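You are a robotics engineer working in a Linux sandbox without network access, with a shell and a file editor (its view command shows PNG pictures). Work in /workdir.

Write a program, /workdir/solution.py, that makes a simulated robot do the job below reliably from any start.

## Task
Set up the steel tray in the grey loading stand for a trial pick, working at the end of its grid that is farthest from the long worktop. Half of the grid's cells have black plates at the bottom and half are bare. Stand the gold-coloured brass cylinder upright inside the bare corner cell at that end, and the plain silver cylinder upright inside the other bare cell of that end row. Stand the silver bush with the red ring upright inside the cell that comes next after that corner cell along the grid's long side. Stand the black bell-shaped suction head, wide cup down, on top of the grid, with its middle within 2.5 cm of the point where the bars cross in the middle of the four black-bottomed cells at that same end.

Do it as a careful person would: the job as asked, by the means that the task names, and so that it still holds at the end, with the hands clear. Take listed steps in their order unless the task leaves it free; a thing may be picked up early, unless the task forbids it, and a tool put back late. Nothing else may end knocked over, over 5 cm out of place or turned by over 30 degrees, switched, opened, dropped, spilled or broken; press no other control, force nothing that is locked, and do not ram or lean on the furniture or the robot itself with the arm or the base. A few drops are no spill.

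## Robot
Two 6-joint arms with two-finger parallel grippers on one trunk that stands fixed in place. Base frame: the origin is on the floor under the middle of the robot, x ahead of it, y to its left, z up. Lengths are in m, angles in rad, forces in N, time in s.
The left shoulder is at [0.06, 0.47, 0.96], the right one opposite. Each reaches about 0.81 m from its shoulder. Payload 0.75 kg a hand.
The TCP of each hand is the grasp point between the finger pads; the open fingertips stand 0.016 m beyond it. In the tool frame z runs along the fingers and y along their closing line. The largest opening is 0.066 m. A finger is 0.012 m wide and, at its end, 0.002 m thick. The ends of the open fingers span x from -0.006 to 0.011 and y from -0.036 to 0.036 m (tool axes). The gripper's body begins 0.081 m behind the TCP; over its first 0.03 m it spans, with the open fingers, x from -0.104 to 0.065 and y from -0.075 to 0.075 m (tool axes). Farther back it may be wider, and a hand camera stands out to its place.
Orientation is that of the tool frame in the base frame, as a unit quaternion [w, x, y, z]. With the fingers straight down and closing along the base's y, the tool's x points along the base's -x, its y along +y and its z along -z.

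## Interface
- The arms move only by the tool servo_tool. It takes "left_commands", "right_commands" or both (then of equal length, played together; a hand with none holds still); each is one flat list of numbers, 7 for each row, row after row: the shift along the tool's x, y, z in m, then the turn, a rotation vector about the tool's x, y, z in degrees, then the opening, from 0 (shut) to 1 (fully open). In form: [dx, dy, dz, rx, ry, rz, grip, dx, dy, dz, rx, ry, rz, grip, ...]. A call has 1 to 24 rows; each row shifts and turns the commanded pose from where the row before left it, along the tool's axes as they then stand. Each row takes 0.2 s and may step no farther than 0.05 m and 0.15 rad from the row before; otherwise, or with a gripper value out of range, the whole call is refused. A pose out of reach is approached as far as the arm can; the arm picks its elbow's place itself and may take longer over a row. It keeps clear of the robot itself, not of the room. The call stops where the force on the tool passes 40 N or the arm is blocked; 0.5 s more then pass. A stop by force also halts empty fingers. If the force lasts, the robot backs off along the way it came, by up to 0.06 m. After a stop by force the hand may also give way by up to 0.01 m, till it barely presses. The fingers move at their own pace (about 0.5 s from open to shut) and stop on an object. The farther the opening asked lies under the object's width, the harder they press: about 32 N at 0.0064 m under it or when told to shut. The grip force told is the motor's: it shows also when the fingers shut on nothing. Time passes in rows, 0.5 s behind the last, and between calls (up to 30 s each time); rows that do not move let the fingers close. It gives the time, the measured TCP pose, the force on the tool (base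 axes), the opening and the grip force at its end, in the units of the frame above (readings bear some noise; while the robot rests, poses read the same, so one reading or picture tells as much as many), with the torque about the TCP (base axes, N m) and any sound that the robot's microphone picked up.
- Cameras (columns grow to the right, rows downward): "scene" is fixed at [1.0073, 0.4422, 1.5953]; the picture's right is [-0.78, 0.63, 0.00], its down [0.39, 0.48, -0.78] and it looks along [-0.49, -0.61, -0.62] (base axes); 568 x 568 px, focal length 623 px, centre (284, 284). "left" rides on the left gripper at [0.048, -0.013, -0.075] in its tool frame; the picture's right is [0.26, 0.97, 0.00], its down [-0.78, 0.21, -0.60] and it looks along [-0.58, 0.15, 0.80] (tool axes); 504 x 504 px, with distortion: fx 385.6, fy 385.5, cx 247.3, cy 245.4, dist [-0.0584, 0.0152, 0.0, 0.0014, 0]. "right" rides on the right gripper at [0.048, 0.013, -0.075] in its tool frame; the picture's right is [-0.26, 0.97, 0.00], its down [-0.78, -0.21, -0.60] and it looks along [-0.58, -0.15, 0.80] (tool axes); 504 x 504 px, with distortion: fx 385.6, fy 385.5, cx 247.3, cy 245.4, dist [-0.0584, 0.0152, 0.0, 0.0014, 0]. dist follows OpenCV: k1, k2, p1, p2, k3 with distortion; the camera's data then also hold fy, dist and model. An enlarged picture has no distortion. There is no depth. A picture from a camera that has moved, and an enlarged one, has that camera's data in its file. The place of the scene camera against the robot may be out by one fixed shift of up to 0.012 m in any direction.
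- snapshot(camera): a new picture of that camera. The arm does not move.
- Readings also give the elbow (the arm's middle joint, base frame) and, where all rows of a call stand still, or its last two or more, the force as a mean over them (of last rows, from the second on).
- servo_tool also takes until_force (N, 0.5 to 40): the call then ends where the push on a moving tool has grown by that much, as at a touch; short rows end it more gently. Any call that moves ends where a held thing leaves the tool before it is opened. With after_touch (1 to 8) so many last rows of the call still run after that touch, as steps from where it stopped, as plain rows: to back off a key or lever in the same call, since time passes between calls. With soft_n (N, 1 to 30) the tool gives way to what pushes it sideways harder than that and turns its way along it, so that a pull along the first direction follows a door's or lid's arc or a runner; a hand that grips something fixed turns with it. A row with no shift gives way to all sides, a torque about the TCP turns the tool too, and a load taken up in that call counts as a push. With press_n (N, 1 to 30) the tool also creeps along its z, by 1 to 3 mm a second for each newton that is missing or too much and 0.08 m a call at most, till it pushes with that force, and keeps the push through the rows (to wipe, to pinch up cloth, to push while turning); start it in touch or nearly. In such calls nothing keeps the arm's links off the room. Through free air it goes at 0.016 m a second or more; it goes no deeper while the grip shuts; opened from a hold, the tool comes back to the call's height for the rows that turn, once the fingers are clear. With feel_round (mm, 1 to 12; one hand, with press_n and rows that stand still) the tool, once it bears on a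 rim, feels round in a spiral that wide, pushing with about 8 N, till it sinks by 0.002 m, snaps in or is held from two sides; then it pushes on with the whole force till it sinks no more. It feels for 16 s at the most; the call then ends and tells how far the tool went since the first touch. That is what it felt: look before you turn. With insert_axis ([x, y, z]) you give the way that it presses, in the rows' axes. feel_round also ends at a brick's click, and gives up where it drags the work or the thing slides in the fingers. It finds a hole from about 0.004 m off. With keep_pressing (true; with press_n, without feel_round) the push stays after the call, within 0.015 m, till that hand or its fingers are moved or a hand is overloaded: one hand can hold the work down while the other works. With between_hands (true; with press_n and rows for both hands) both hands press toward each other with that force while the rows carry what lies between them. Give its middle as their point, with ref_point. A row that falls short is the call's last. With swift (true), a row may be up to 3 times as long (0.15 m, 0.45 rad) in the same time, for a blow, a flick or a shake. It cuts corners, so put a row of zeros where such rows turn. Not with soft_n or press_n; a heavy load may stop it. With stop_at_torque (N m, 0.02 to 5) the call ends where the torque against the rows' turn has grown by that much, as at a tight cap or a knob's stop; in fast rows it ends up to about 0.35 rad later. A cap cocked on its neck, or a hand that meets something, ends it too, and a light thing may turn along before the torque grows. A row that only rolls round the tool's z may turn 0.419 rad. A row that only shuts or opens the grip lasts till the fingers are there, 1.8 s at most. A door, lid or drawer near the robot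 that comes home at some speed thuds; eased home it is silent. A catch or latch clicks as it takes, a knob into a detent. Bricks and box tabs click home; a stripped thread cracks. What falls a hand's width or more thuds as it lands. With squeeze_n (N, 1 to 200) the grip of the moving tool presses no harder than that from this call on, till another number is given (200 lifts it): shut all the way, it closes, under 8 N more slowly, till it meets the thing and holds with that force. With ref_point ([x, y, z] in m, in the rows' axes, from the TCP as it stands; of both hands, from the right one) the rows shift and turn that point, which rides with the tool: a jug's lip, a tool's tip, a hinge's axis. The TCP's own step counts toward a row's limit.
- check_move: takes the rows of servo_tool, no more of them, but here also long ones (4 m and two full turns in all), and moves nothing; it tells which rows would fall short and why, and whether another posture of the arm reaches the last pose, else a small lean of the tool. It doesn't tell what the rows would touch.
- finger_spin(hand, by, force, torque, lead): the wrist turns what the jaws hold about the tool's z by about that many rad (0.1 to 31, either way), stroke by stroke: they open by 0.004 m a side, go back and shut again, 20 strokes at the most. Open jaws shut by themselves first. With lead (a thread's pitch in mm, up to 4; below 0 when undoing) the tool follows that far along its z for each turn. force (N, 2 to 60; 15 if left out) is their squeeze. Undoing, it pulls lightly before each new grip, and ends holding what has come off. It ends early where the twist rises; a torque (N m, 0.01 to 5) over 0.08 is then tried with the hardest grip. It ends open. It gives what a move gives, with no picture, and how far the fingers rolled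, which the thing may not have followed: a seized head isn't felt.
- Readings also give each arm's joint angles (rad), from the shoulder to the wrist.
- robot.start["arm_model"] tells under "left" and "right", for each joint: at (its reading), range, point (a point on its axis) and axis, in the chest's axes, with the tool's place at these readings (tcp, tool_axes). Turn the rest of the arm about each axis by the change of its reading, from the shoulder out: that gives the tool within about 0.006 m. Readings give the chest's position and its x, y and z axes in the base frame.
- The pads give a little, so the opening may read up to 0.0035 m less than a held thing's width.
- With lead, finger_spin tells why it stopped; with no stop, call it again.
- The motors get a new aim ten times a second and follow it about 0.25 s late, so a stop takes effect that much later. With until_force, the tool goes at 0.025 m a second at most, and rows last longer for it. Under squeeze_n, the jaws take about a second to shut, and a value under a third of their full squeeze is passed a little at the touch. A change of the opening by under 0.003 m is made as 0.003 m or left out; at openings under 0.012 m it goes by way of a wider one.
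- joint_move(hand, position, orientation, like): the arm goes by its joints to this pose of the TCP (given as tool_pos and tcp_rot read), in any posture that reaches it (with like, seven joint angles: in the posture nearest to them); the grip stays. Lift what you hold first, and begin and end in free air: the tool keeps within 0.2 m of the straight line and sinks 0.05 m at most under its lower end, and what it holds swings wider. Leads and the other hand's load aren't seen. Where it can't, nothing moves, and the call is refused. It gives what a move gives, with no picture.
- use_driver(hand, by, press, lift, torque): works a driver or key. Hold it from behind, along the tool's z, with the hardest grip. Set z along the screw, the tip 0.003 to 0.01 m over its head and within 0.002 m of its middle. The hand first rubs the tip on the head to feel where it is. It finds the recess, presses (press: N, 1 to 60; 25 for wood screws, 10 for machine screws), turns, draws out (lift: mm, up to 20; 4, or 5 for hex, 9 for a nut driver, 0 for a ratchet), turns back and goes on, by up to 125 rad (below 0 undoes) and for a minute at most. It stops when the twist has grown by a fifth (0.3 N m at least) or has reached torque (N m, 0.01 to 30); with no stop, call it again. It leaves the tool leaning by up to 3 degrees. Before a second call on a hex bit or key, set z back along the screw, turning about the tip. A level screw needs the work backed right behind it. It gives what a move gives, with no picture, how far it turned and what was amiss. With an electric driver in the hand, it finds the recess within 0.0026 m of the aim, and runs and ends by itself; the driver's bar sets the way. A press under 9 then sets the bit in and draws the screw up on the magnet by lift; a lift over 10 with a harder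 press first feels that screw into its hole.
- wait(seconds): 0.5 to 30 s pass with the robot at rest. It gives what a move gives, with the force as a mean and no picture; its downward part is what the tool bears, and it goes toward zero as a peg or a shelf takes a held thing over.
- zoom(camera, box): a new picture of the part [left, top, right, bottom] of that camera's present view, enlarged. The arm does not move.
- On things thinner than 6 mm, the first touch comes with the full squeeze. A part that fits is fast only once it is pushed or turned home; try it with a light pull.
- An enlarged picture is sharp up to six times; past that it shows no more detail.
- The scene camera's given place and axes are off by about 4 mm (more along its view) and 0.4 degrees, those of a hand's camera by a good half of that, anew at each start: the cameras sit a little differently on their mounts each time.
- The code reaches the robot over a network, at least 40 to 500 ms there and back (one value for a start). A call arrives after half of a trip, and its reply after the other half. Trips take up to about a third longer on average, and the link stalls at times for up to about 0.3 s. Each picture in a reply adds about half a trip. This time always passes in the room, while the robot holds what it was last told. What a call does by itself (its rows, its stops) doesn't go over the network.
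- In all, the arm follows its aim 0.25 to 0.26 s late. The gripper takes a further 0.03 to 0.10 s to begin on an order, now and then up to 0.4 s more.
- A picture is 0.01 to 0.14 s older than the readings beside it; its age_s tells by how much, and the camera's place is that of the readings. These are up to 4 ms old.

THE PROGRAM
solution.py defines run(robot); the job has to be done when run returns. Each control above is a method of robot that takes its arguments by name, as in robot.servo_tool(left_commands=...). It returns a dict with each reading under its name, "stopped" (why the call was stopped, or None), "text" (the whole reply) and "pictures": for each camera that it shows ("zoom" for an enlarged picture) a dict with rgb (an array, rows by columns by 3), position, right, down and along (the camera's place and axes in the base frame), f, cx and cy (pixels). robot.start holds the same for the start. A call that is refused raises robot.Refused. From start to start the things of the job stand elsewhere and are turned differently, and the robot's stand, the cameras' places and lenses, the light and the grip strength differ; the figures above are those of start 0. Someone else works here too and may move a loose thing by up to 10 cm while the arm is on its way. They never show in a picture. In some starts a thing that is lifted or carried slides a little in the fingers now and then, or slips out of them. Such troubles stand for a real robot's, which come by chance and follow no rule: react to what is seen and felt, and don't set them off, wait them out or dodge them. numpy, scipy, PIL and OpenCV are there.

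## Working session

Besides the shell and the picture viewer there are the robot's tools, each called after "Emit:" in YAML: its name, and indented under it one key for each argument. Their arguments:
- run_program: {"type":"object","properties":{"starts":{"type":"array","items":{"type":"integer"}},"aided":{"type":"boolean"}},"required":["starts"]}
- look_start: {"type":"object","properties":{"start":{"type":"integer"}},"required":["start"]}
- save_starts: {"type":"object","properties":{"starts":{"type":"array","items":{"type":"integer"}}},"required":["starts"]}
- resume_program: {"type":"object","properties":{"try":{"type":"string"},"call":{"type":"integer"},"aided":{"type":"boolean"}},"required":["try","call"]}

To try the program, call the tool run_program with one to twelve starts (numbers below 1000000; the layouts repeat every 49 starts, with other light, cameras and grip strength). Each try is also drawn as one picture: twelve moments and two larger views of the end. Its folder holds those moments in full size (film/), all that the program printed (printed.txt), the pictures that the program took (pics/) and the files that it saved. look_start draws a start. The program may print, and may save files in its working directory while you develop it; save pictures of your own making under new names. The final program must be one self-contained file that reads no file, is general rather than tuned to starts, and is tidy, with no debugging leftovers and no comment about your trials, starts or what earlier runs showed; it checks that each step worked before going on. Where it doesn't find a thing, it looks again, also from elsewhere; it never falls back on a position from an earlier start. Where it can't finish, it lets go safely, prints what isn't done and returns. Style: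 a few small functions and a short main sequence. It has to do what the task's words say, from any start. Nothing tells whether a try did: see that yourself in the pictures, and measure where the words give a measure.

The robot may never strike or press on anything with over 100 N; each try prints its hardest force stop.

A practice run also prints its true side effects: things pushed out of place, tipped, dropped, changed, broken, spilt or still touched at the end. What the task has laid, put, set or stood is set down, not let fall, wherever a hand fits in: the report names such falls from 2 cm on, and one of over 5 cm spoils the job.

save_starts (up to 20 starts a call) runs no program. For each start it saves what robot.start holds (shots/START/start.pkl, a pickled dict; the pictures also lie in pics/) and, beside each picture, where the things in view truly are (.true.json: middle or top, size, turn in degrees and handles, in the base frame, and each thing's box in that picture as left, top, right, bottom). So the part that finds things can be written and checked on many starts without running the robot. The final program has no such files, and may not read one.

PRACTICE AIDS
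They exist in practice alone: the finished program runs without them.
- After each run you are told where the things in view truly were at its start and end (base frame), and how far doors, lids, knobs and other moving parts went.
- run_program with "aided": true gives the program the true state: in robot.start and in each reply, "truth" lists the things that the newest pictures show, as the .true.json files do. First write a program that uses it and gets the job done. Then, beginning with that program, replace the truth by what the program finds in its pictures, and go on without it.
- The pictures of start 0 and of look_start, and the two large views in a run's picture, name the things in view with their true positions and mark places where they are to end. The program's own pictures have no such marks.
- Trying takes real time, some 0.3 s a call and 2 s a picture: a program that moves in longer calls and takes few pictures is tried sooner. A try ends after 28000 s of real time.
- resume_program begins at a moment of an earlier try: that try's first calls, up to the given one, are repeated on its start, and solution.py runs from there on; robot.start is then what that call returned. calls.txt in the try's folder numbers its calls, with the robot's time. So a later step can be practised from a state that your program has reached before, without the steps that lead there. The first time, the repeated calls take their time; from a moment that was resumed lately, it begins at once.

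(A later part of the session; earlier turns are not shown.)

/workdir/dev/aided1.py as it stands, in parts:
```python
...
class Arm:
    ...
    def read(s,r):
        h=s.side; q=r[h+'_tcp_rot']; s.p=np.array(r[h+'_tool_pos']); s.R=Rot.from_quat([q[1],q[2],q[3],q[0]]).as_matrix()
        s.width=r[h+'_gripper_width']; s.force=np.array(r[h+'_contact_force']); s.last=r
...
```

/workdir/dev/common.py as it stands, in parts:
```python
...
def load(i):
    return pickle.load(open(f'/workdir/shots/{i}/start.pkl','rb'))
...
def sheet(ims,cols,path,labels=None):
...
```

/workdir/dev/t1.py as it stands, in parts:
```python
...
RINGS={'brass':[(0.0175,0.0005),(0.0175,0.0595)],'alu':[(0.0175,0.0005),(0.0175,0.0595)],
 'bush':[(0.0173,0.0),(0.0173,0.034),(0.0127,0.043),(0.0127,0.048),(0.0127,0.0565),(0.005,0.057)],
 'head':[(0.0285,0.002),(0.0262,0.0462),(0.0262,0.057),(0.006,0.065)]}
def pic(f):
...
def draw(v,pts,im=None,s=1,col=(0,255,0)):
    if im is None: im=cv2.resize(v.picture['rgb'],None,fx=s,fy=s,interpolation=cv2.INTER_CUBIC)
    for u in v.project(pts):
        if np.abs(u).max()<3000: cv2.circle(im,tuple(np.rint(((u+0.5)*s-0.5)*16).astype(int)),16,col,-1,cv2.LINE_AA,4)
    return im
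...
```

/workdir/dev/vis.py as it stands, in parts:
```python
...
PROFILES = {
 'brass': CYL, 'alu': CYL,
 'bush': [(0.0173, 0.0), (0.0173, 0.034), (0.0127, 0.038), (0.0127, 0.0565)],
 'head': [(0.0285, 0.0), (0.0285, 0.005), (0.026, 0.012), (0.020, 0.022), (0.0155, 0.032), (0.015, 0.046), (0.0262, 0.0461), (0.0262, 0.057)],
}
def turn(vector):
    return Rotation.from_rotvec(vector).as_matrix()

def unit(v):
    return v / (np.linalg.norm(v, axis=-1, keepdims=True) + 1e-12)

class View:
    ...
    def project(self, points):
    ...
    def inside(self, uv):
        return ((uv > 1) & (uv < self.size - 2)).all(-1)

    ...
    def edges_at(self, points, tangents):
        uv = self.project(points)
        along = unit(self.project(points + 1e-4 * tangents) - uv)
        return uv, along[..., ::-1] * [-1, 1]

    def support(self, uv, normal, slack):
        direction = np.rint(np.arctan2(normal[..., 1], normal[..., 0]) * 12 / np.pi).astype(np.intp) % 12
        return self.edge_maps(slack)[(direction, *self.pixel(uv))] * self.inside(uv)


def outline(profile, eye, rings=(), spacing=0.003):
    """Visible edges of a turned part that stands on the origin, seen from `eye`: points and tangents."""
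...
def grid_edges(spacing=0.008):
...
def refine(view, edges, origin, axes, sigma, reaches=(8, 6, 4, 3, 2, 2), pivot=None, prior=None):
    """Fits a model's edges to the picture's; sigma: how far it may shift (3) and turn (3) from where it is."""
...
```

View /workdir/view/a.png

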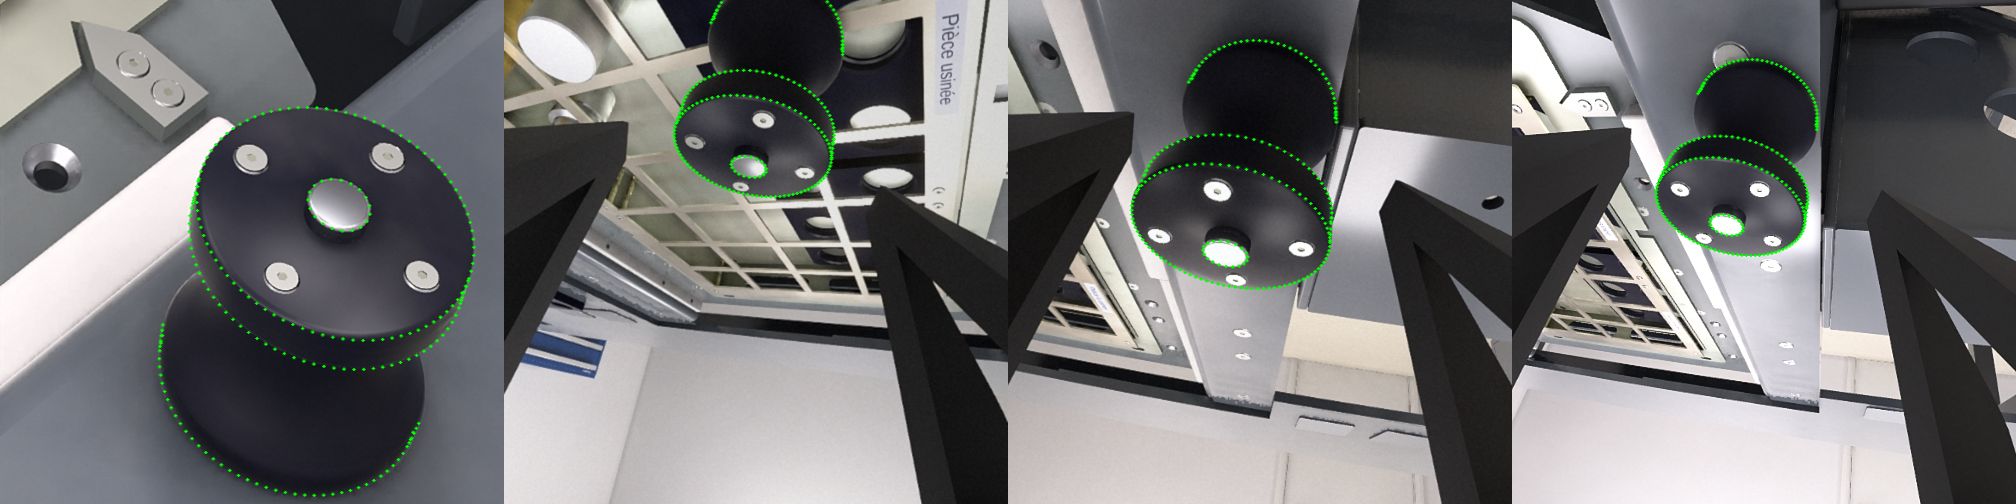

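```bash
cd /workdir/dev; python3 - <<'E'
s=open('vis.py').read()
s=s.replace("[(0.0285, 0.0), (0.0285, 0.005), (0.026, 0.012), (0.020, 0.022), (0.0155, 0.032), (0.015, 0.046), (0.0262, 0.0461), (0.0262, 0.057)]","[(0.028, 0.0), (0.028, 0.003), (0.0262, 0.009), (0.0222, 0.015), (0.018, 0.022), (0.015, 0.030), (0.0135, 0.038), (0.0135, 0.0475), (0.0283, 0.0476), (0.0283, 0.058)]")
s+='''

def locate(view, edges, origin, axes, sigma, pivot, tries=12000, keep=8, rng=np.random.default_rng(0)):
    points, tangents = edges
    sigma = np.array(sigma)
    uv = view.project(points @ axes.T + origin)
    pick = rng.permutation(len(points))[:100]
    states = rng.normal(size=(tries, 6)) * sigma
    for slack, count in ((10, 200), (6, 100), (3, keep)):
        R = turn(states[:, 3:])
        world = np.einsum('mij,nj->mni', R, points[pick] @ axes.T + origin - pivot) + pivot + states[:, None, :3]
        normal = view.edges_at(points[pick] @ axes.T + origin, tangents[pick] @ axes.T)[1]
        score = view.support(view.project(world), normal[None], slack).mean(1) - 0.004 * ((states / (sigma + 1e-9)) ** 2).sum(1)
        states = states[np.argsort(-score)[:count]]
        if count > keep:
            states = np.repeat(states, tries // 2 // count, 0)
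            states += rng.normal(size=states.shape) * sigma * slack * 0.02
    fits = [refine(view, edges, origin, axes, sigma, pivot=pivot, prior=s) for s in states]
    return sorted(fits, key=lambda f: -f[2].mean())
'''
open('vis.py','w').write(s)
s=open('t1.py').read()
s=s.replace("[(0.0285,0.002),(0.0262,0.0462),(0.0262,0.057),(0.006,0.065)]","[(0.028,0.002),(0.0283,0.0477),(0.0283,0.058),(0.0062,0.0635)]")
open('t1.py','w').write(s)
E
cat > t3.py <<'E'
from t1 import *
import time,sys
def Rof(r,h):
    q=r[h+'_tcp_rot']; return Rotation.from_quat([q[1],q[2],q[3],q[0]]).as_matrix()
G=grid_edges(0.002)
ims=[];lab=[]
for f in ['007_start5','007_start12','007_start22','007_start35','007_start9']:
    print(f)
    for t,r in pickle.load(open(f'../runs/{f}/log.pkl','rb')):
        if t.split('|')[-1] in ('hover','left'):
            h=list(r['pictures'])[0]; v=View(r['pictures'][h]); p=np.array(r[h+'_tool_pos']); R=Rof(r,h)
            o=np.array(r['T']['steel cell grid']['centre'])+[0.0005,0.002,0]; o[2]=0.84
            uv=v.project(G[0]+o); ln=np.linalg.norm(v.project(G[0]+o+G[1]*0.002)-uv,axis=1)*v.inside(uv)*((G[0]+o-v.eye)@v.axes[:,2]>0.03)
            k=np.flatnonzero(np.diff(np.floor(np.cumsum(ln)/8),prepend=0)>0)
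            e=(G[0][k],G[1][k]); t0=time.time()
            F=locate(v,e,o,np.eye(3),[.005,.005,.004,.05,.05,.05],p)
            o2,A,s,st=F[0]
            print('%-28s'%t,len(k),'dp',(-st[:3]*1000).round(1),'dp_tool',(-st[:3]@R*1000).round(1),'rot',np.degrees(-st[3:]).round(1),'tool',np.degrees(-st[3:]@R).round(1),[round(float(x[2].mean()),2) for x in F[:8:2]])
            if t.endswith('hover') and f in('007_start5','007_start22'): ims.append(draw(v,e[0]@A.T+o2)); lab.append(t)
print(time.time()-t0)
sheet(ims[:4],4,'../view/a.png',lab)
E
python3 t3.py
```

```text
007_start5
brass blank|hover            747 dp [-2.7  5.5 -3.7] dp_tool [-0.3  5.9  4.1] rot [-3.7 -4.3  0.2] tool [ 5.3 -0.8 -2. ] [0.2, 0.2, 0.19, 0.17]
brass blank|left             644 dp [-2.1  9.4 -4. ] dp_tool [-3.2  8.4  5.3] rot [-4.1 -4.5  1.2] tool [ 5.4 -0.6 -3. ] [0.43, 0.42, 0.42, 0.42]
aluminium blank|hover        694 dp [-4.9  6.6 -1.2] dp_tool [-0.5  8.1  1.7] rot [-3.  -3.5  1. ] tool [ 3.6 -0.3 -3.1] [0.18, 0.18, 0.17, 0.17]
aluminium blank|left         734 dp [-7.6  7.8 -0.4] dp_tool [-0.1 10.9  0.5] rot [-3.3 -3.2  2.5] tool [ 2.8  0.1 -4.4] [0.27, 0.25, 0.23, 0.23]
red-ringed short bush|hover  640 dp [-8.5 -2.4  5.3] dp_tool [ 4.1  3.4 -8.8] rot [-0.9 -0.2  2. ] tool [-0.3  0.4 -2.1] [0.19, 0.18, 0.18, 0.17]
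red-ringed short bush|left   616 dp [-8.1 10.4 -1.1] dp_tool [ 0.5 13.2  1.1] rot [-4.3 -3.6  1.8] tool [ 3.8 -0.2 -4.5] [0.42, 0.42, 0.38, 0.33]
suction head|hover           791 dp [4.  2.7 1.3] dp_tool [-2.1  4.5 -0.6] rot [-3.1  2.2  0.7] tool [ 3.3 -0.  -1.9] [0.32, 0.32, 0.32, 0.32]
suction head|left            716 dp [2.1 2.2 1.4] dp_tool [-0.9  3.  -1.2] rot [-2.9  2.1  1. ] tool [ 3.1  0.1 -2.1] [0.47, 0.47, 0.47, 0.47]
007_start12
brass blank|hover            735 dp [ 5.6 -5.2  0.9] dp_tool [-1.4 -7.6 -0.4] rot [ 4.1  2.1 -2.1] tool [-3.6 -0.9  3.5] [0.27, 0.27, 0.26, 0.26]
brass blank|left             650 dp [ 3.2 -3.4  1.3] dp_tool [-0.8 -4.7 -1.1] rot [ 3.4  1.6 -3.1] tool [-2.5 -0.8  4.1] [0.51, 0.51, 0.51, 0.5]
aluminium blank|hover        736 dp [ 5.  -3.8  1.6] dp_tool [-1.6 -6.2 -1.2] rot [ 3.9  2.5 -1.5] tool [-3.7 -0.9  3. ] [0.27, 0.26, 0.26, 0.24]
aluminium blank|left         726 dp [ 7.2 -2.7 -1.3] dp_tool [-2.8 -6.9  2.3] rot [ 3.7  1.8 -2.1] tool [-3.1 -1.2  3.2] [0.41, 0.41, 0.4, 0.4]
red-ringed short bush|hover  652 dp [ 2.8 -4.6  3. ] dp_tool [-1.  -5.3 -2.9] rot [ 3.3  1.4 -2.1] tool [-2.3 -0.7  3.4] [0.25, 0.25, 0.25, 0.25]
red-ringed short bush|left   656 dp [ 4.2 -5.3  2.5] dp_tool [-1.4 -6.7 -2.1] rot [ 3.7  1.7 -2.5] tool [-2.7 -0.6  3.8] [0.53, 0.53, 0.53, 0.53]
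suction head|hover           804 dp [ 1.8 10.8  1.7] dp_tool [ 4.3  9.5 -3.7] rot [-2.4  3.9  0.9] tool [ 3.7  1.5 -2.5] [0.29, 0.29, 0.29, 0.29]
suction head|left            724 dp [ 3.6  7.9 -0.8] dp_tool [ 2.3  8.4 -0.1] rot [-2.5  3.6  1.5] tool [ 3.5  1.2 -2.9] [0.42, 0.39, 0.38, 0.38]
007_start22
aluminium blank|hover        737 dp [ 5.9 -5.7 -5.3] dp_tool [ 1.4 -8.2  5.1] rot [1.1 2.3 0.5] tool [-2.3  1.   0.4] [0.27, 0.26, 0.26, 0.26]
aluminium blank|left         720 dp [ 6.5 -5.1 -4.8] dp_tool [ 0.4 -8.1  5. ] rot [0.4 2.4 0.3] tool [-1.9  1.5  0.4] [0.41, 0.41, 0.41, 0.41]
red-ringed short bush|hover  647 dp [ 3.7 -4.9 -3.4] dp_tool [ 1.2 -6.1  3.2] rot [ 0.2  1.9 -0.1] tool [-1.1  1.5  0.6] [0.25, 0.25, 0.25, 0.24]
red-ringed short bush|left   659 dp [ 3.8 -5.5 -3.5] dp_tool [ 1.3 -6.7  3.2] rot [ 0.5  2.2 -0.3] tool [-1.4  1.5  0.9] [0.54, 0.53, 0.53, 0.53]
suction head|hover           811 dp [-3.4 -1.4  1.6] dp_tool [ 1.1 -3.2 -2.2] rot [ 3.2 -2.3  0.1] tool [-3.7  0.1  1.3] [0.32, 0.31, 0.31, 0.31]
suction head|left            716 dp [-3.5 -0.8  2.3] dp_tool [ 1.3 -2.8 -2.8] rot [ 3.1 -2.3 -0.5] tool [-3.5  0.2  1.7] [0.42, 0.42, 0.41, 0.41]
007_start35
brass blank|hover            746 dp [ 2.3 -1.8 -2.9] dp_tool [ 0.5 -2.8  2.9] rot [-1.2 -1.2  0.3] tool [ 1.5 -0.1 -0.9] [0.26, 0.25, 0.25, 0.25]
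brass blank|left             655 dp [ 2.4  0.  -3.6] dp_tool [-0.6 -1.6  3.9] rot [-1.1 -1.1  0.6] tool [ 1.3 -0.1 -1.1] [0.48, 0.48, 0.47, 0.47]
aluminium blank|hover        697 dp [ 1.9  0.4 -3.7] dp_tool [ 0.4 -1.1  4. ] rot [-0.9 -1.1  0.3] tool [ 1.1 -0.1 -1. ] [0.22, 0.2, 0.19, 0.18]
aluminium blank|left         686 dp [ 2.6  0.2 -4.1] dp_tool [ 0.3 -1.7  4.5] rot [-0.8 -1.1  1.1] tool [ 0.6 -0.2 -1.6] [0.38, 0.38, 0.37, 0.37]
red-ringed short bush|hover  650 dp [-0.  -0.7 -2.9] dp_tool [ 1.9 -0.6  2.2] rot [-1.3 -1.3  0.2] tool [ 1.4 -0.2 -1.1] [0.31, 0.3, 0.3, 0.3]
red-ringed short bush|left   644 dp [-0.8 -0.5 -2.5] dp_tool [2.1 0.1 1.7] rot [-1.4 -1.1  0.4] tool [ 1.3 -0.  -1.3] [0.46, 0.46, 0.46, 0.46]
suction head|hover           788 dp [-3.   1.8  0.4] dp_tool [ 3.2 -0.3 -1.5] rot [-3.4  0.4  1. ] tool [ 2.5 -1.6 -1.9] [0.3, 0.29, 0.29, 0.29]
suction head|left            713 dp [-5.2  5.8  4.5] dp_tool [ 5.9  1.7 -6.6] rot [-4.   1.2  0.6] tool [ 3.6 -1.4 -1.8] [0.48, 0.48, 0.48, 0.48]
007_start9
brass blank|hover            695 dp [0.9 6.4 0.7] dp_tool [-4.5  4.7  0.5] rot [ 1.1 -2.1 -1.3] tool [ 0.7 -2.3  1.2] [0.29, 0.29, 0.29, 0.29]
aluminium blank|hover        696 dp [-2.9 -1.1  3.7] dp_tool [ 0.5  1.  -4.7] rot [ 1.4 -1.8 -0.8] tool [ 0.5 -2.3  0.7] [0.25, 0.23, 0.21, 0.2]
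aluminium blank|left         709 dp [-0.4  9.   2.8] dp_tool [-6.2  7.1  0.4] rot [ 1.5 -1.5 -0.9] tool [ 0.4 -2.1  0.9] [0.38, 0.38, 0.38, 0.38]
red-ringed short bush|hover  592 dp [-2.2  6.7  4.1] dp_tool [-3.8  6.9 -2.2] rot [ 1.2 -2.  -1.2] tool [ 0.7 -2.3  0.9] [0.33, 0.33, 0.33, 0.33]
red-ringed short bush|left   612 dp [-3.1  7.1  5.3] dp_tool [-4.2  7.7 -3.4] rot [ 1.1 -1.8 -1.2] tool [ 0.8 -2.1  0.9] [0.53, 0.53, 0.53, 0.53]
suction head|hover           754 dp [-4.9 -0.4 -0.8] dp_tool [ 3.7 -3.2 -1.2] rot [ 1.2 -0.8 -0.7] tool [-0.8  0.   1.4] [0.23, 0.23, 0.17, 0.17]
suction head|left            674 dp [-6.8  4.4  2.3] dp_tool [ 5.8 -0.4 -6. ] rot [ 1.  -0.  -0.8] tool [-0.3  0.6  1.1] [0.44, 0.44, 0.44, 0.44]
1.2384841442108154
```

View /workdir/view/a.png

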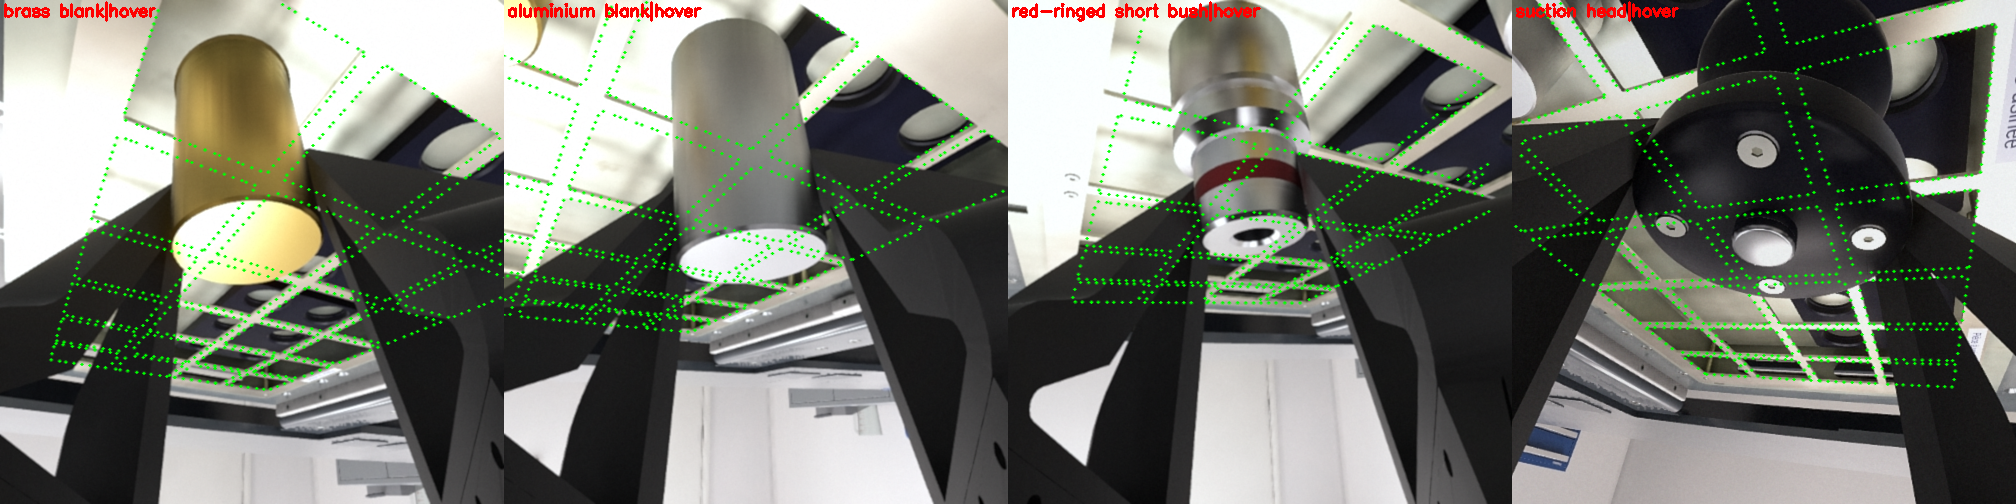

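```bash
cd /workdir/dev; cat > t4.py <<'E'
from t1 import *
import time,sys
def Rof(r,h):
    q=r[h+'_tcp_rot']; return Rotation.from_quat([q[1],q[2],q[3],q[0]]).as_matrix()
N={'brass blank':'brass','aluminium blank':'alu','red-ringed short bush':'bush','suction head':'head'}
for f in ['007_start3','007_start5','007_start12','007_start22','007_start35','007_start9']:
    print(f); line={}
    for t,r in pickle.load(open(f'../runs/{f}/log.pkl','rb')):
        if t.split('|')[-1] in ('shut','lifted','hover'):
            name=t.split('|')[0]; n=N[name]
            h=list(r['pictures'])[0]; v=View(r['pictures'][h]); p=np.array(r[h+'_tool_pos']); R=Rof(r,h)
            if r[h+'_gripper_width']<0.01: continue
            o=p-[0,0,0.052]
            e=outline(PROFILES[n],v.eye-o,RINGS[n],0.002)
            F=locate(v,e,o,np.eye(3),[.005,.005,.005,.06,.06,0],p)
            o2,A,s,st=F[0]
            e=outline(PROFILES[n],(v.eye-o2)@A,RINGS[n],0.002)
            o2,A,s,st=refine(v,e,o2,A,[.005,.005,.005,.06,.06,0],(4,3,2,2),pivot=p)
            top=(o2+A[:,2]*0.058-p)@R; up=A[:,2]@R
            line.setdefault(n,[]).append('%s %s %s %.2f'%(t.split('|')[1][0],(top*1000).round().astype(int),np.degrees([np.arctan2(-up[0],-up[2]),up[1]]).round().astype(int),s.mean()))
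    for n in line: print('  %-6s'%n,' | '.join(line[n]))
E
python3 t4.py
```

```text
007_start3
  brass  s [-11  -1  -2] [19  2] 0.68 | l [-10  -1  -2] [20  1] 0.66 | h [-10  -1  -1] [19  1] 0.71
  alu    s [-9 -2 -4] [33  0] 0.70 | l [-8 -2 -4] [34  0] 0.71
  bush   s [-8 -1 -2] [37  1] 0.50 | l [-8 -1 -2] [35  1] 0.51 | h [-8 -1 -1] [34  2] 0.53
  head   s [ -6  -1 -23] [29 -1] 0.40 | l [ -5  -1 -22] [26 -1] 0.34 | h [ -6  -1 -15] [23 -1] 0.23
007_start5
  brass  s [-6 -3 -3] [21 -4] 0.66 | l [-4 -3 -4] [22 -2] 0.59 | h [-4 -2 -2] [22  0] 0.63
  alu    s [-8 -3 -3] [32 -3] 0.65 | l [-8 -3 -3] [32 -3] 0.64 | h [-7 -3 -3] [32 -2] 0.71
  bush   s [-5 -2 -2] [34 -1] 0.47 | l [-4 -2 -2] [34 -1] 0.46 | h [-3 -2 -3] [33 -1] 0.46
  head   s [  2   0 -13] [19 -3] 0.48 | l [  2   0 -14] [20 -3] 0.49 | h [ 5  0 -9] [17 -5] 0.59
007_start12
  brass  s [-3  5 -3] [22  4] 0.66 | l [-3  5 -3] [21  2] 0.70 | h [-3  4 -3] [21  2] 0.71
  alu    s [-4  5 -3] [22  2] 0.56 | l [-3  5 -3] [23  3] 0.65 | h [-4  5 -3] [23  3] 0.73
  bush   s [-1  5 -1] [27  3] 0.43 | l [-1  5 -1] [26  2] 0.45 | h [ 0  5 -1] [25  2] 0.54
  head   s [ -4  -1 -12] [21 -5] 0.53 | l [ -4  -1 -12] [21 -5] 0.52 | h [ -4  -1 -12] [21 -5] 0.54
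007_start22
  brass  s [-7  2 -8] [18  1] 0.64 | l [-7  2 -8] [20  1] 0.58
  alu    s [-6  2 -9] [21  2] 0.64 | l [ -6   2 -10] [21  1] 0.67 | h [-6  2 -9] [21  2] 0.67
  bush   s [-4  2 -8] [24 -1] 0.46 | l [-4  2 -8] [23 -1] 0.46 | h [-3  2 -7] [23 -1] 0.49
  head   s [ -3   1 -10] [22  2] 0.50 | l [ -2   1 -11] [18  2] 0.57 | h [-2  1 -9] [18  2] 0.58
007_start35
  brass  s [-7  2 -7] [21 -2] 0.67 | l [-6  2 -8] [22 -2] 0.65 | h [-5  3 -7] [22 -2] 0.63
  alu    s [-12   3 -11] [31 -1] 0.66 | l [-12   3 -11] [31 -1] 0.73 | h [-12   3 -10] [31 -1] 0.67
  bush   s [-4  3 -5] [31  0] 0.50 | l [-5  3 -6] [32  0] 0.49 | h [-4  3 -5] [32  0] 0.50
  head   s [-6 -2 -8] [22 -4] 0.54 | l [-6 -1 -8] [22 -3] 0.54 | h [-6 -1 -8] [21 -3] 0.59
007_start9
  brass  s [-2 -1 -5] [22  0] 0.74 | l [-3 -1 -4] [25  0] 0.64 | h [-3 -1 -2] [24  0] 0.74
  alu    s [-2 -1  0] [36  1] 0.65 | l [-3 -1  0] [36  1] 0.65 | h [-3  0 -1] [36  1] 0.66
  bush   s [ 0 -1  1] [41  0] 0.47 | l [ 0 -1  1] [41  0] 0.50 | h [1 0 1] [41  0] 0.51
  head   s [-9  2 -7] [32 -1] 0.41 | l [-8  2 -8] [28  0] 0.48 | h [-8  2 -7] [29  0] 0.43
```

```bash
cd /workdir/dev; cat > t5.py <<'E'
from t1 import *
def gam(a): return (255*(a/255.)**0.55).astype(np.uint8)
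ims=[]
a=np.median([load(i)['pictures']['right']['rgb'] for i in range(49)],0)
L=pickle.load(open('../runs/006_start2/log.pkl','rb'))
b=[r for t,r in L if t=='aluminium blank left'][0]['pictures']['right']['rgb']
for im in (a,b):
    im=cv2.resize(gam(im),None,fx=2,fy=2,interpolation=cv2.INTER_CUBIC)
    for k in range(0,504,50):
        for j in range(0,504,50): cv2.drawMarker(im,(2*k,2*j),(255,0,0),cv2.MARKER_CROSS,7)
    ims.append(im[160:])
sheet(ims,2,'../view/a.png')
E
python3 t5.py
```

```text
(no output)
```

View /workdir/view/a.png

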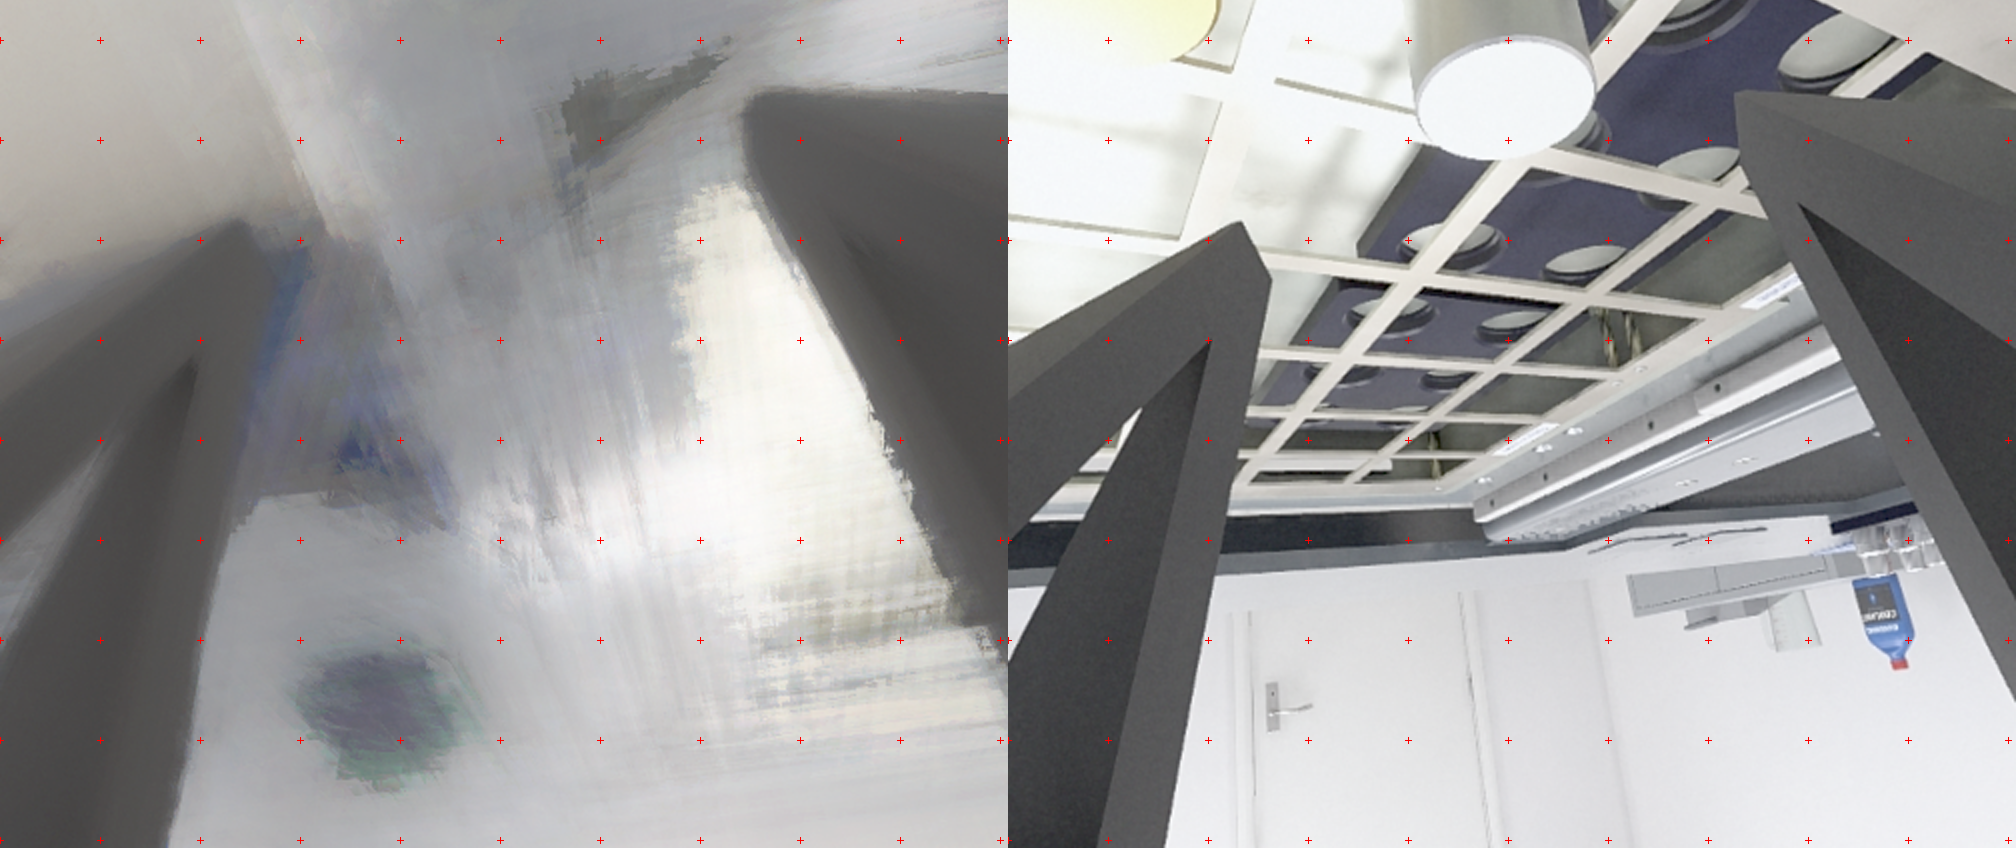

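```bash
cd /workdir/dev; cat > t6.py <<'E'
from t1 import *
from scipy.optimize import least_squares
def Rof(r,h):
    q=r[h+'_tcp_rot']; return Rotation.from_quat([q[1],q[2],q[3],q[0]]).as_matrix()
def toolview(r,h):
    c=dict(r['pictures'][h]); p=np.array(r[h+'_tool_pos']); R=Rof(r,h)
    c['position']=(c['position']-p)@R
    for k in ('right','down','along'): c[k]=c[k]@R
    return View(c)
if __name__=='__main__':
  L=pickle.load(open('../runs/006_start2/log.pkl','rb'))
  r=[r for t,r in L if t=='aluminium blank left'][0]; v=toolview(r,'right'); print(v.eye,v.axes.T.round(3))
  for i in (0,1,2,3): 
    w=toolview(load(i),'right'); print(w.eye.round(4),w.axes.T.round(3).ravel(),w.picture['f'],w.picture['cx'],w.picture['cy'])
  def on(u,y):
    s=least_squares(lambda a:v.project(np.array([a[0],y,a[1]]))-u+0.5,[0,0]).x; return (s*1000).round(1)
  for n,a,b in (('A',(117.5,191),(363.5,126.5)),('B',(132,219),(366.5,162.5)),('far',(78.5,504),(504,432.5)),('near',(0,280),(504,191)),('apex',(102,250),(395,181.5))):
    print(n,on(np.array(a),-0.033),on(np.array(b),0.033))
    if n in ('A','B','apex'):
        s=least_squares(lambda q:np.r_[v.project(q*[1,-1,1])-a+0.5,v.project(q)-b+0.5],[0,0.033,0]); print('   tri',(s.x*1000).round(1),s.fun.round(1))
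  def dist(P,Q,u):
    a,b=v.project(P),v.project(Q); d=unit(b-a); return (u-0.5-a)@[d[1],-d[0]]
  def res(q):
    P=np.array([q[0],q[1],0.016]); Q=np.array([q[2],q[3],-0.015]); m=np.array([1,-1,1])
    return [dist(P*m,Q*m,np.array(u)) for u in ((115,191),(0,252.5))]+[dist(P,Q,np.array(u)) for u in ((368.5,125),(504,132.5))]
  print('outer',(least_squares(res,[0.006,0.035,0.012,0.045]).x*1000).round(1))
E
python3 t6.py
```

```text
[ 0.04823033  0.01141217 -0.07499652] [[-0.257  0.966 -0.   ]
 [-0.774 -0.206 -0.598]
 [-0.578 -0.154  0.801]]
[ 0.0462  0.0121 -0.0749] [-0.257  0.966 -0.002 -0.776 -0.208 -0.595 -0.576 -0.152  0.804] 385.6 247.3 245.4
[ 0.0485  0.0136 -0.0745] [-0.255  0.967 -0.001 -0.776 -0.205 -0.597 -0.577 -0.152  0.802] 385.6 247.3 245.4
[ 0.0475  0.0112 -0.0749] [-0.257  0.967 -0.002 -0.775 -0.207 -0.596 -0.577 -0.151  0.803] 385.6 247.3 245.4
[ 0.0463  0.0129 -0.0748] [-0.256  0.967 -0.002 -0.776 -0.206 -0.596 -0.576 -0.151  0.803] 385.6 247.3 245.4
A [10.9 12. ] [ 4.3 29.3]
   tri [16.1 27.1  0.6] [-0.4 -1.6  0.3  1.4]
B [ 2.  11.9] [-7.  29.8]
   tri [ 8.5 26.9  0.1] [-0.2 -0.7  0.1  0.6]
far [-12.1 -51.7] [-12.4 -48.4]
near [ 21.8 -34. ] [ 22.3 -39.1]
apex [ 6.7 -7.7] [1.7 1.6]
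   tri [ 11.   28.6 -14.2] [-0.3 -1.3  0.2  1.1]
outer [10.9 28.5 17.3 43.2]
```

```bash
cd /workdir/dev; cat > t7.py <<'E'
from t6 import *
def finger_edges(q,width):
    xa,xb,xf,xo,yo,yt=q/1000
    segs=[((xa,0,0.016),(xb,0,0.016),6),((xb,0,0.016),(xf,0,-0.045),30),((xa,yt,0.016),(xo,yo,-0.015),16)]
    E=[]
    for a,b,n in segs:
        a,b=np.array(a),np.array(b)
        for s in (-1,1):
            P=(a+(b-a)*((np.arange(n)+0.5)/n)[:,None]+[0,width/2,0])*[1,s,1]
            E.append(np.c_[P,np.tile(unit(b-a)*[1,s,1],(n,1))])
    return np.hsplit(np.vstack(E),2)
if __name__=='__main__':
  D=[]
  for f in ['006_start2','007_start3','007_start5','007_start12','007_start22','007_start35','007_start9']:
    for t,r in pickle.load(open(f'../runs/{f}/log.pkl','rb')):
        if t.endswith('left'):
            h=list(r['pictures'])[0]; D.append([f,h,toolview(r,h),r[h+'_gripper_width']])
  q=np.array([9,-0.5,-11,16,14,2.])
  sg=[.003,.003,.003,.003,.003,.003]
  O=[]
  for f,h,v,w in D:
    F=locate(v,finger_edges(q,w),np.zeros(3),np.eye(3),sg,np.zeros(3),tries=3000); O.append(F[0][3])
  def ev(q,reach=(4,2,2)): return [refine(d[2],finger_edges(q,d[3]),np.zeros(3),np.eye(3),sg,reach,prior=o) for d,o in zip(D,O)]
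  for step in (1,.5,.25):
    S=ev(q,(8,6,4,2,2)); O=[s[3] for s in S]; best=np.mean([s[2].mean() for s in ev(q)])
    for k in range(len(q)):
        for s_ in (1,-1):
            while True:
                p=q.copy(); p[k]+=s_*step; sc=np.mean([s[2].mean() for s in ev(p)])
                if sc>best+1e-4: q,best=p,sc
                else: break
    print(q,best)
  for d,s in zip(D,ev(q)):
    nom=np.array([0.048,0.013 if d[1]=='right' else -0.013,-0.075])
    print(d[0][4:],d[1][0],'given',((d[2].eye-nom)*1000).round(1),'fingers at',(s[0]*1000).round(1),'true cam',((d[2].eye-s[0]-nom)*1000).round(1),round(float(s[2].mean()),2))
E
python3 t7.py
```

```text
[  9.    0.5 -12.   16.   13.    2. ] 0.5672369251946904
[  9.    0.5 -12.   16.   13.    2. ] 0.5752116830049844
[  9.     0.25 -12.25  16.    13.     2.  ] 0.5816148238822746
start2 r given [ 0.7 -1.7  0.3] fingers at [ 0.1 -1.9  2.1] true cam [ 0.5  0.2 -1.8] 0.56
start2 r given [ 0.2 -1.6  0. ] fingers at [-0.1 -1.6  1.5] true cam [ 0.3  0.  -1.5] 0.48
start2 r given [ 0.1 -1.5  0.2] fingers at [-0.7 -2.1  3.1] true cam [ 0.8  0.5 -2.9] 0.56
start2 l given [-0.4  0.1 -0.6] fingers at [ 0.4 -0.7  0.7] true cam [-0.7  0.8 -1.4] 0.51
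start3 r given [-0.2 -0.8  0.7] fingers at [ 0.2  2.  -3.9] true cam [-0.4 -2.8  4.6] 0.6
start3 l given [-0.1  0.4 -0.7] fingers at [ 0.6 -1.6 -3.2] true cam [-0.7  2.   2.6] 0.47
start5 r given [ 0.2 -1.4  0.8] fingers at [-2.3 -1.3  3.4] true cam [ 2.5 -0.1 -2.6] 0.66
start5 r given [-0.2 -1.6  0. ] fingers at [-2.8 -1.6  2.7] true cam [ 2.6  0.  -2.6] 0.61
start5 r given [ 0.6 -1.2  0.7] fingers at [-1.9 -1.1  3.5] true cam [ 2.5 -0.1 -2.7] 0.6
start5 l given [ 1.   0.2 -0.8] fingers at [ 4.9 -0.  -0.9] true cam [-4.   0.2  0.1] 0.53
start12 r given [0.8 0.9 0.8] fingers at [2.1 4.4 0.4] true cam [-1.3 -3.5  0.4] 0.67
start12 r given [0.5 1.1 0.9] fingers at [1.9 4.4 0.5] true cam [-1.3 -3.3  0.3] 0.64
start12 r given [0.9 0.7 0.8] fingers at [2.1 4.3 0.2] true cam [-1.2 -3.6  0.6] 0.62
start12 l given [ 0.9  0.9 -0.1] fingers at [ 0.3 -0.9  1.5] true cam [ 0.6  1.8 -1.6] 0.54
start22 r given [-0.7 -0.9  0.5] fingers at [ 1.2  1.7 -2. ] true cam [-1.8 -2.5  2.6] 0.59
start22 r given [-0.3 -1.1  1.3] fingers at [ 1.5  1.6 -1.6] true cam [-1.8 -2.7  2.9] 0.63
start22 l given [ 0.4  0.1 -0.3] fingers at [-0.5  0.7  4.7] true cam [ 0.8 -0.6 -5.1] 0.52
start35 r given [0.9 0.6 0.3] fingers at [-1.   3.3  0.6] true cam [ 1.9 -2.7 -0.3] 0.63
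start35 r given [1.1 0.8 0.7] fingers at [-0.8  3.4  1.1] true cam [ 1.9 -2.6 -0.5] 0.63
start35 r given [1.  0.6 0.2] fingers at [-0.9  3.3  0.7] true cam [ 1.9 -2.7 -0.5] 0.64
start35 l given [ 0.3  0.7 -0.4] fingers at [-4.  -1.5  0.7] true cam [ 4.2  2.2 -1.1] 0.54
start9 r given [ 0.9 -1.2 -0.5] fingers at [ 1.2 -0.2 -0.2] true cam [-0.3 -1.  -0.4] 0.6
start9 r given [ 0.8 -1.2 -0.5] fingers at [ 1.3 -0.2 -0.2] true cam [-0.5 -1.  -0.3] 0.54
start9 l given [ 0.5  0.2 -0.8] fingers at [-3.5  1.3  5. ] true cam [ 4.  -1.1 -5.8] 0.58
```

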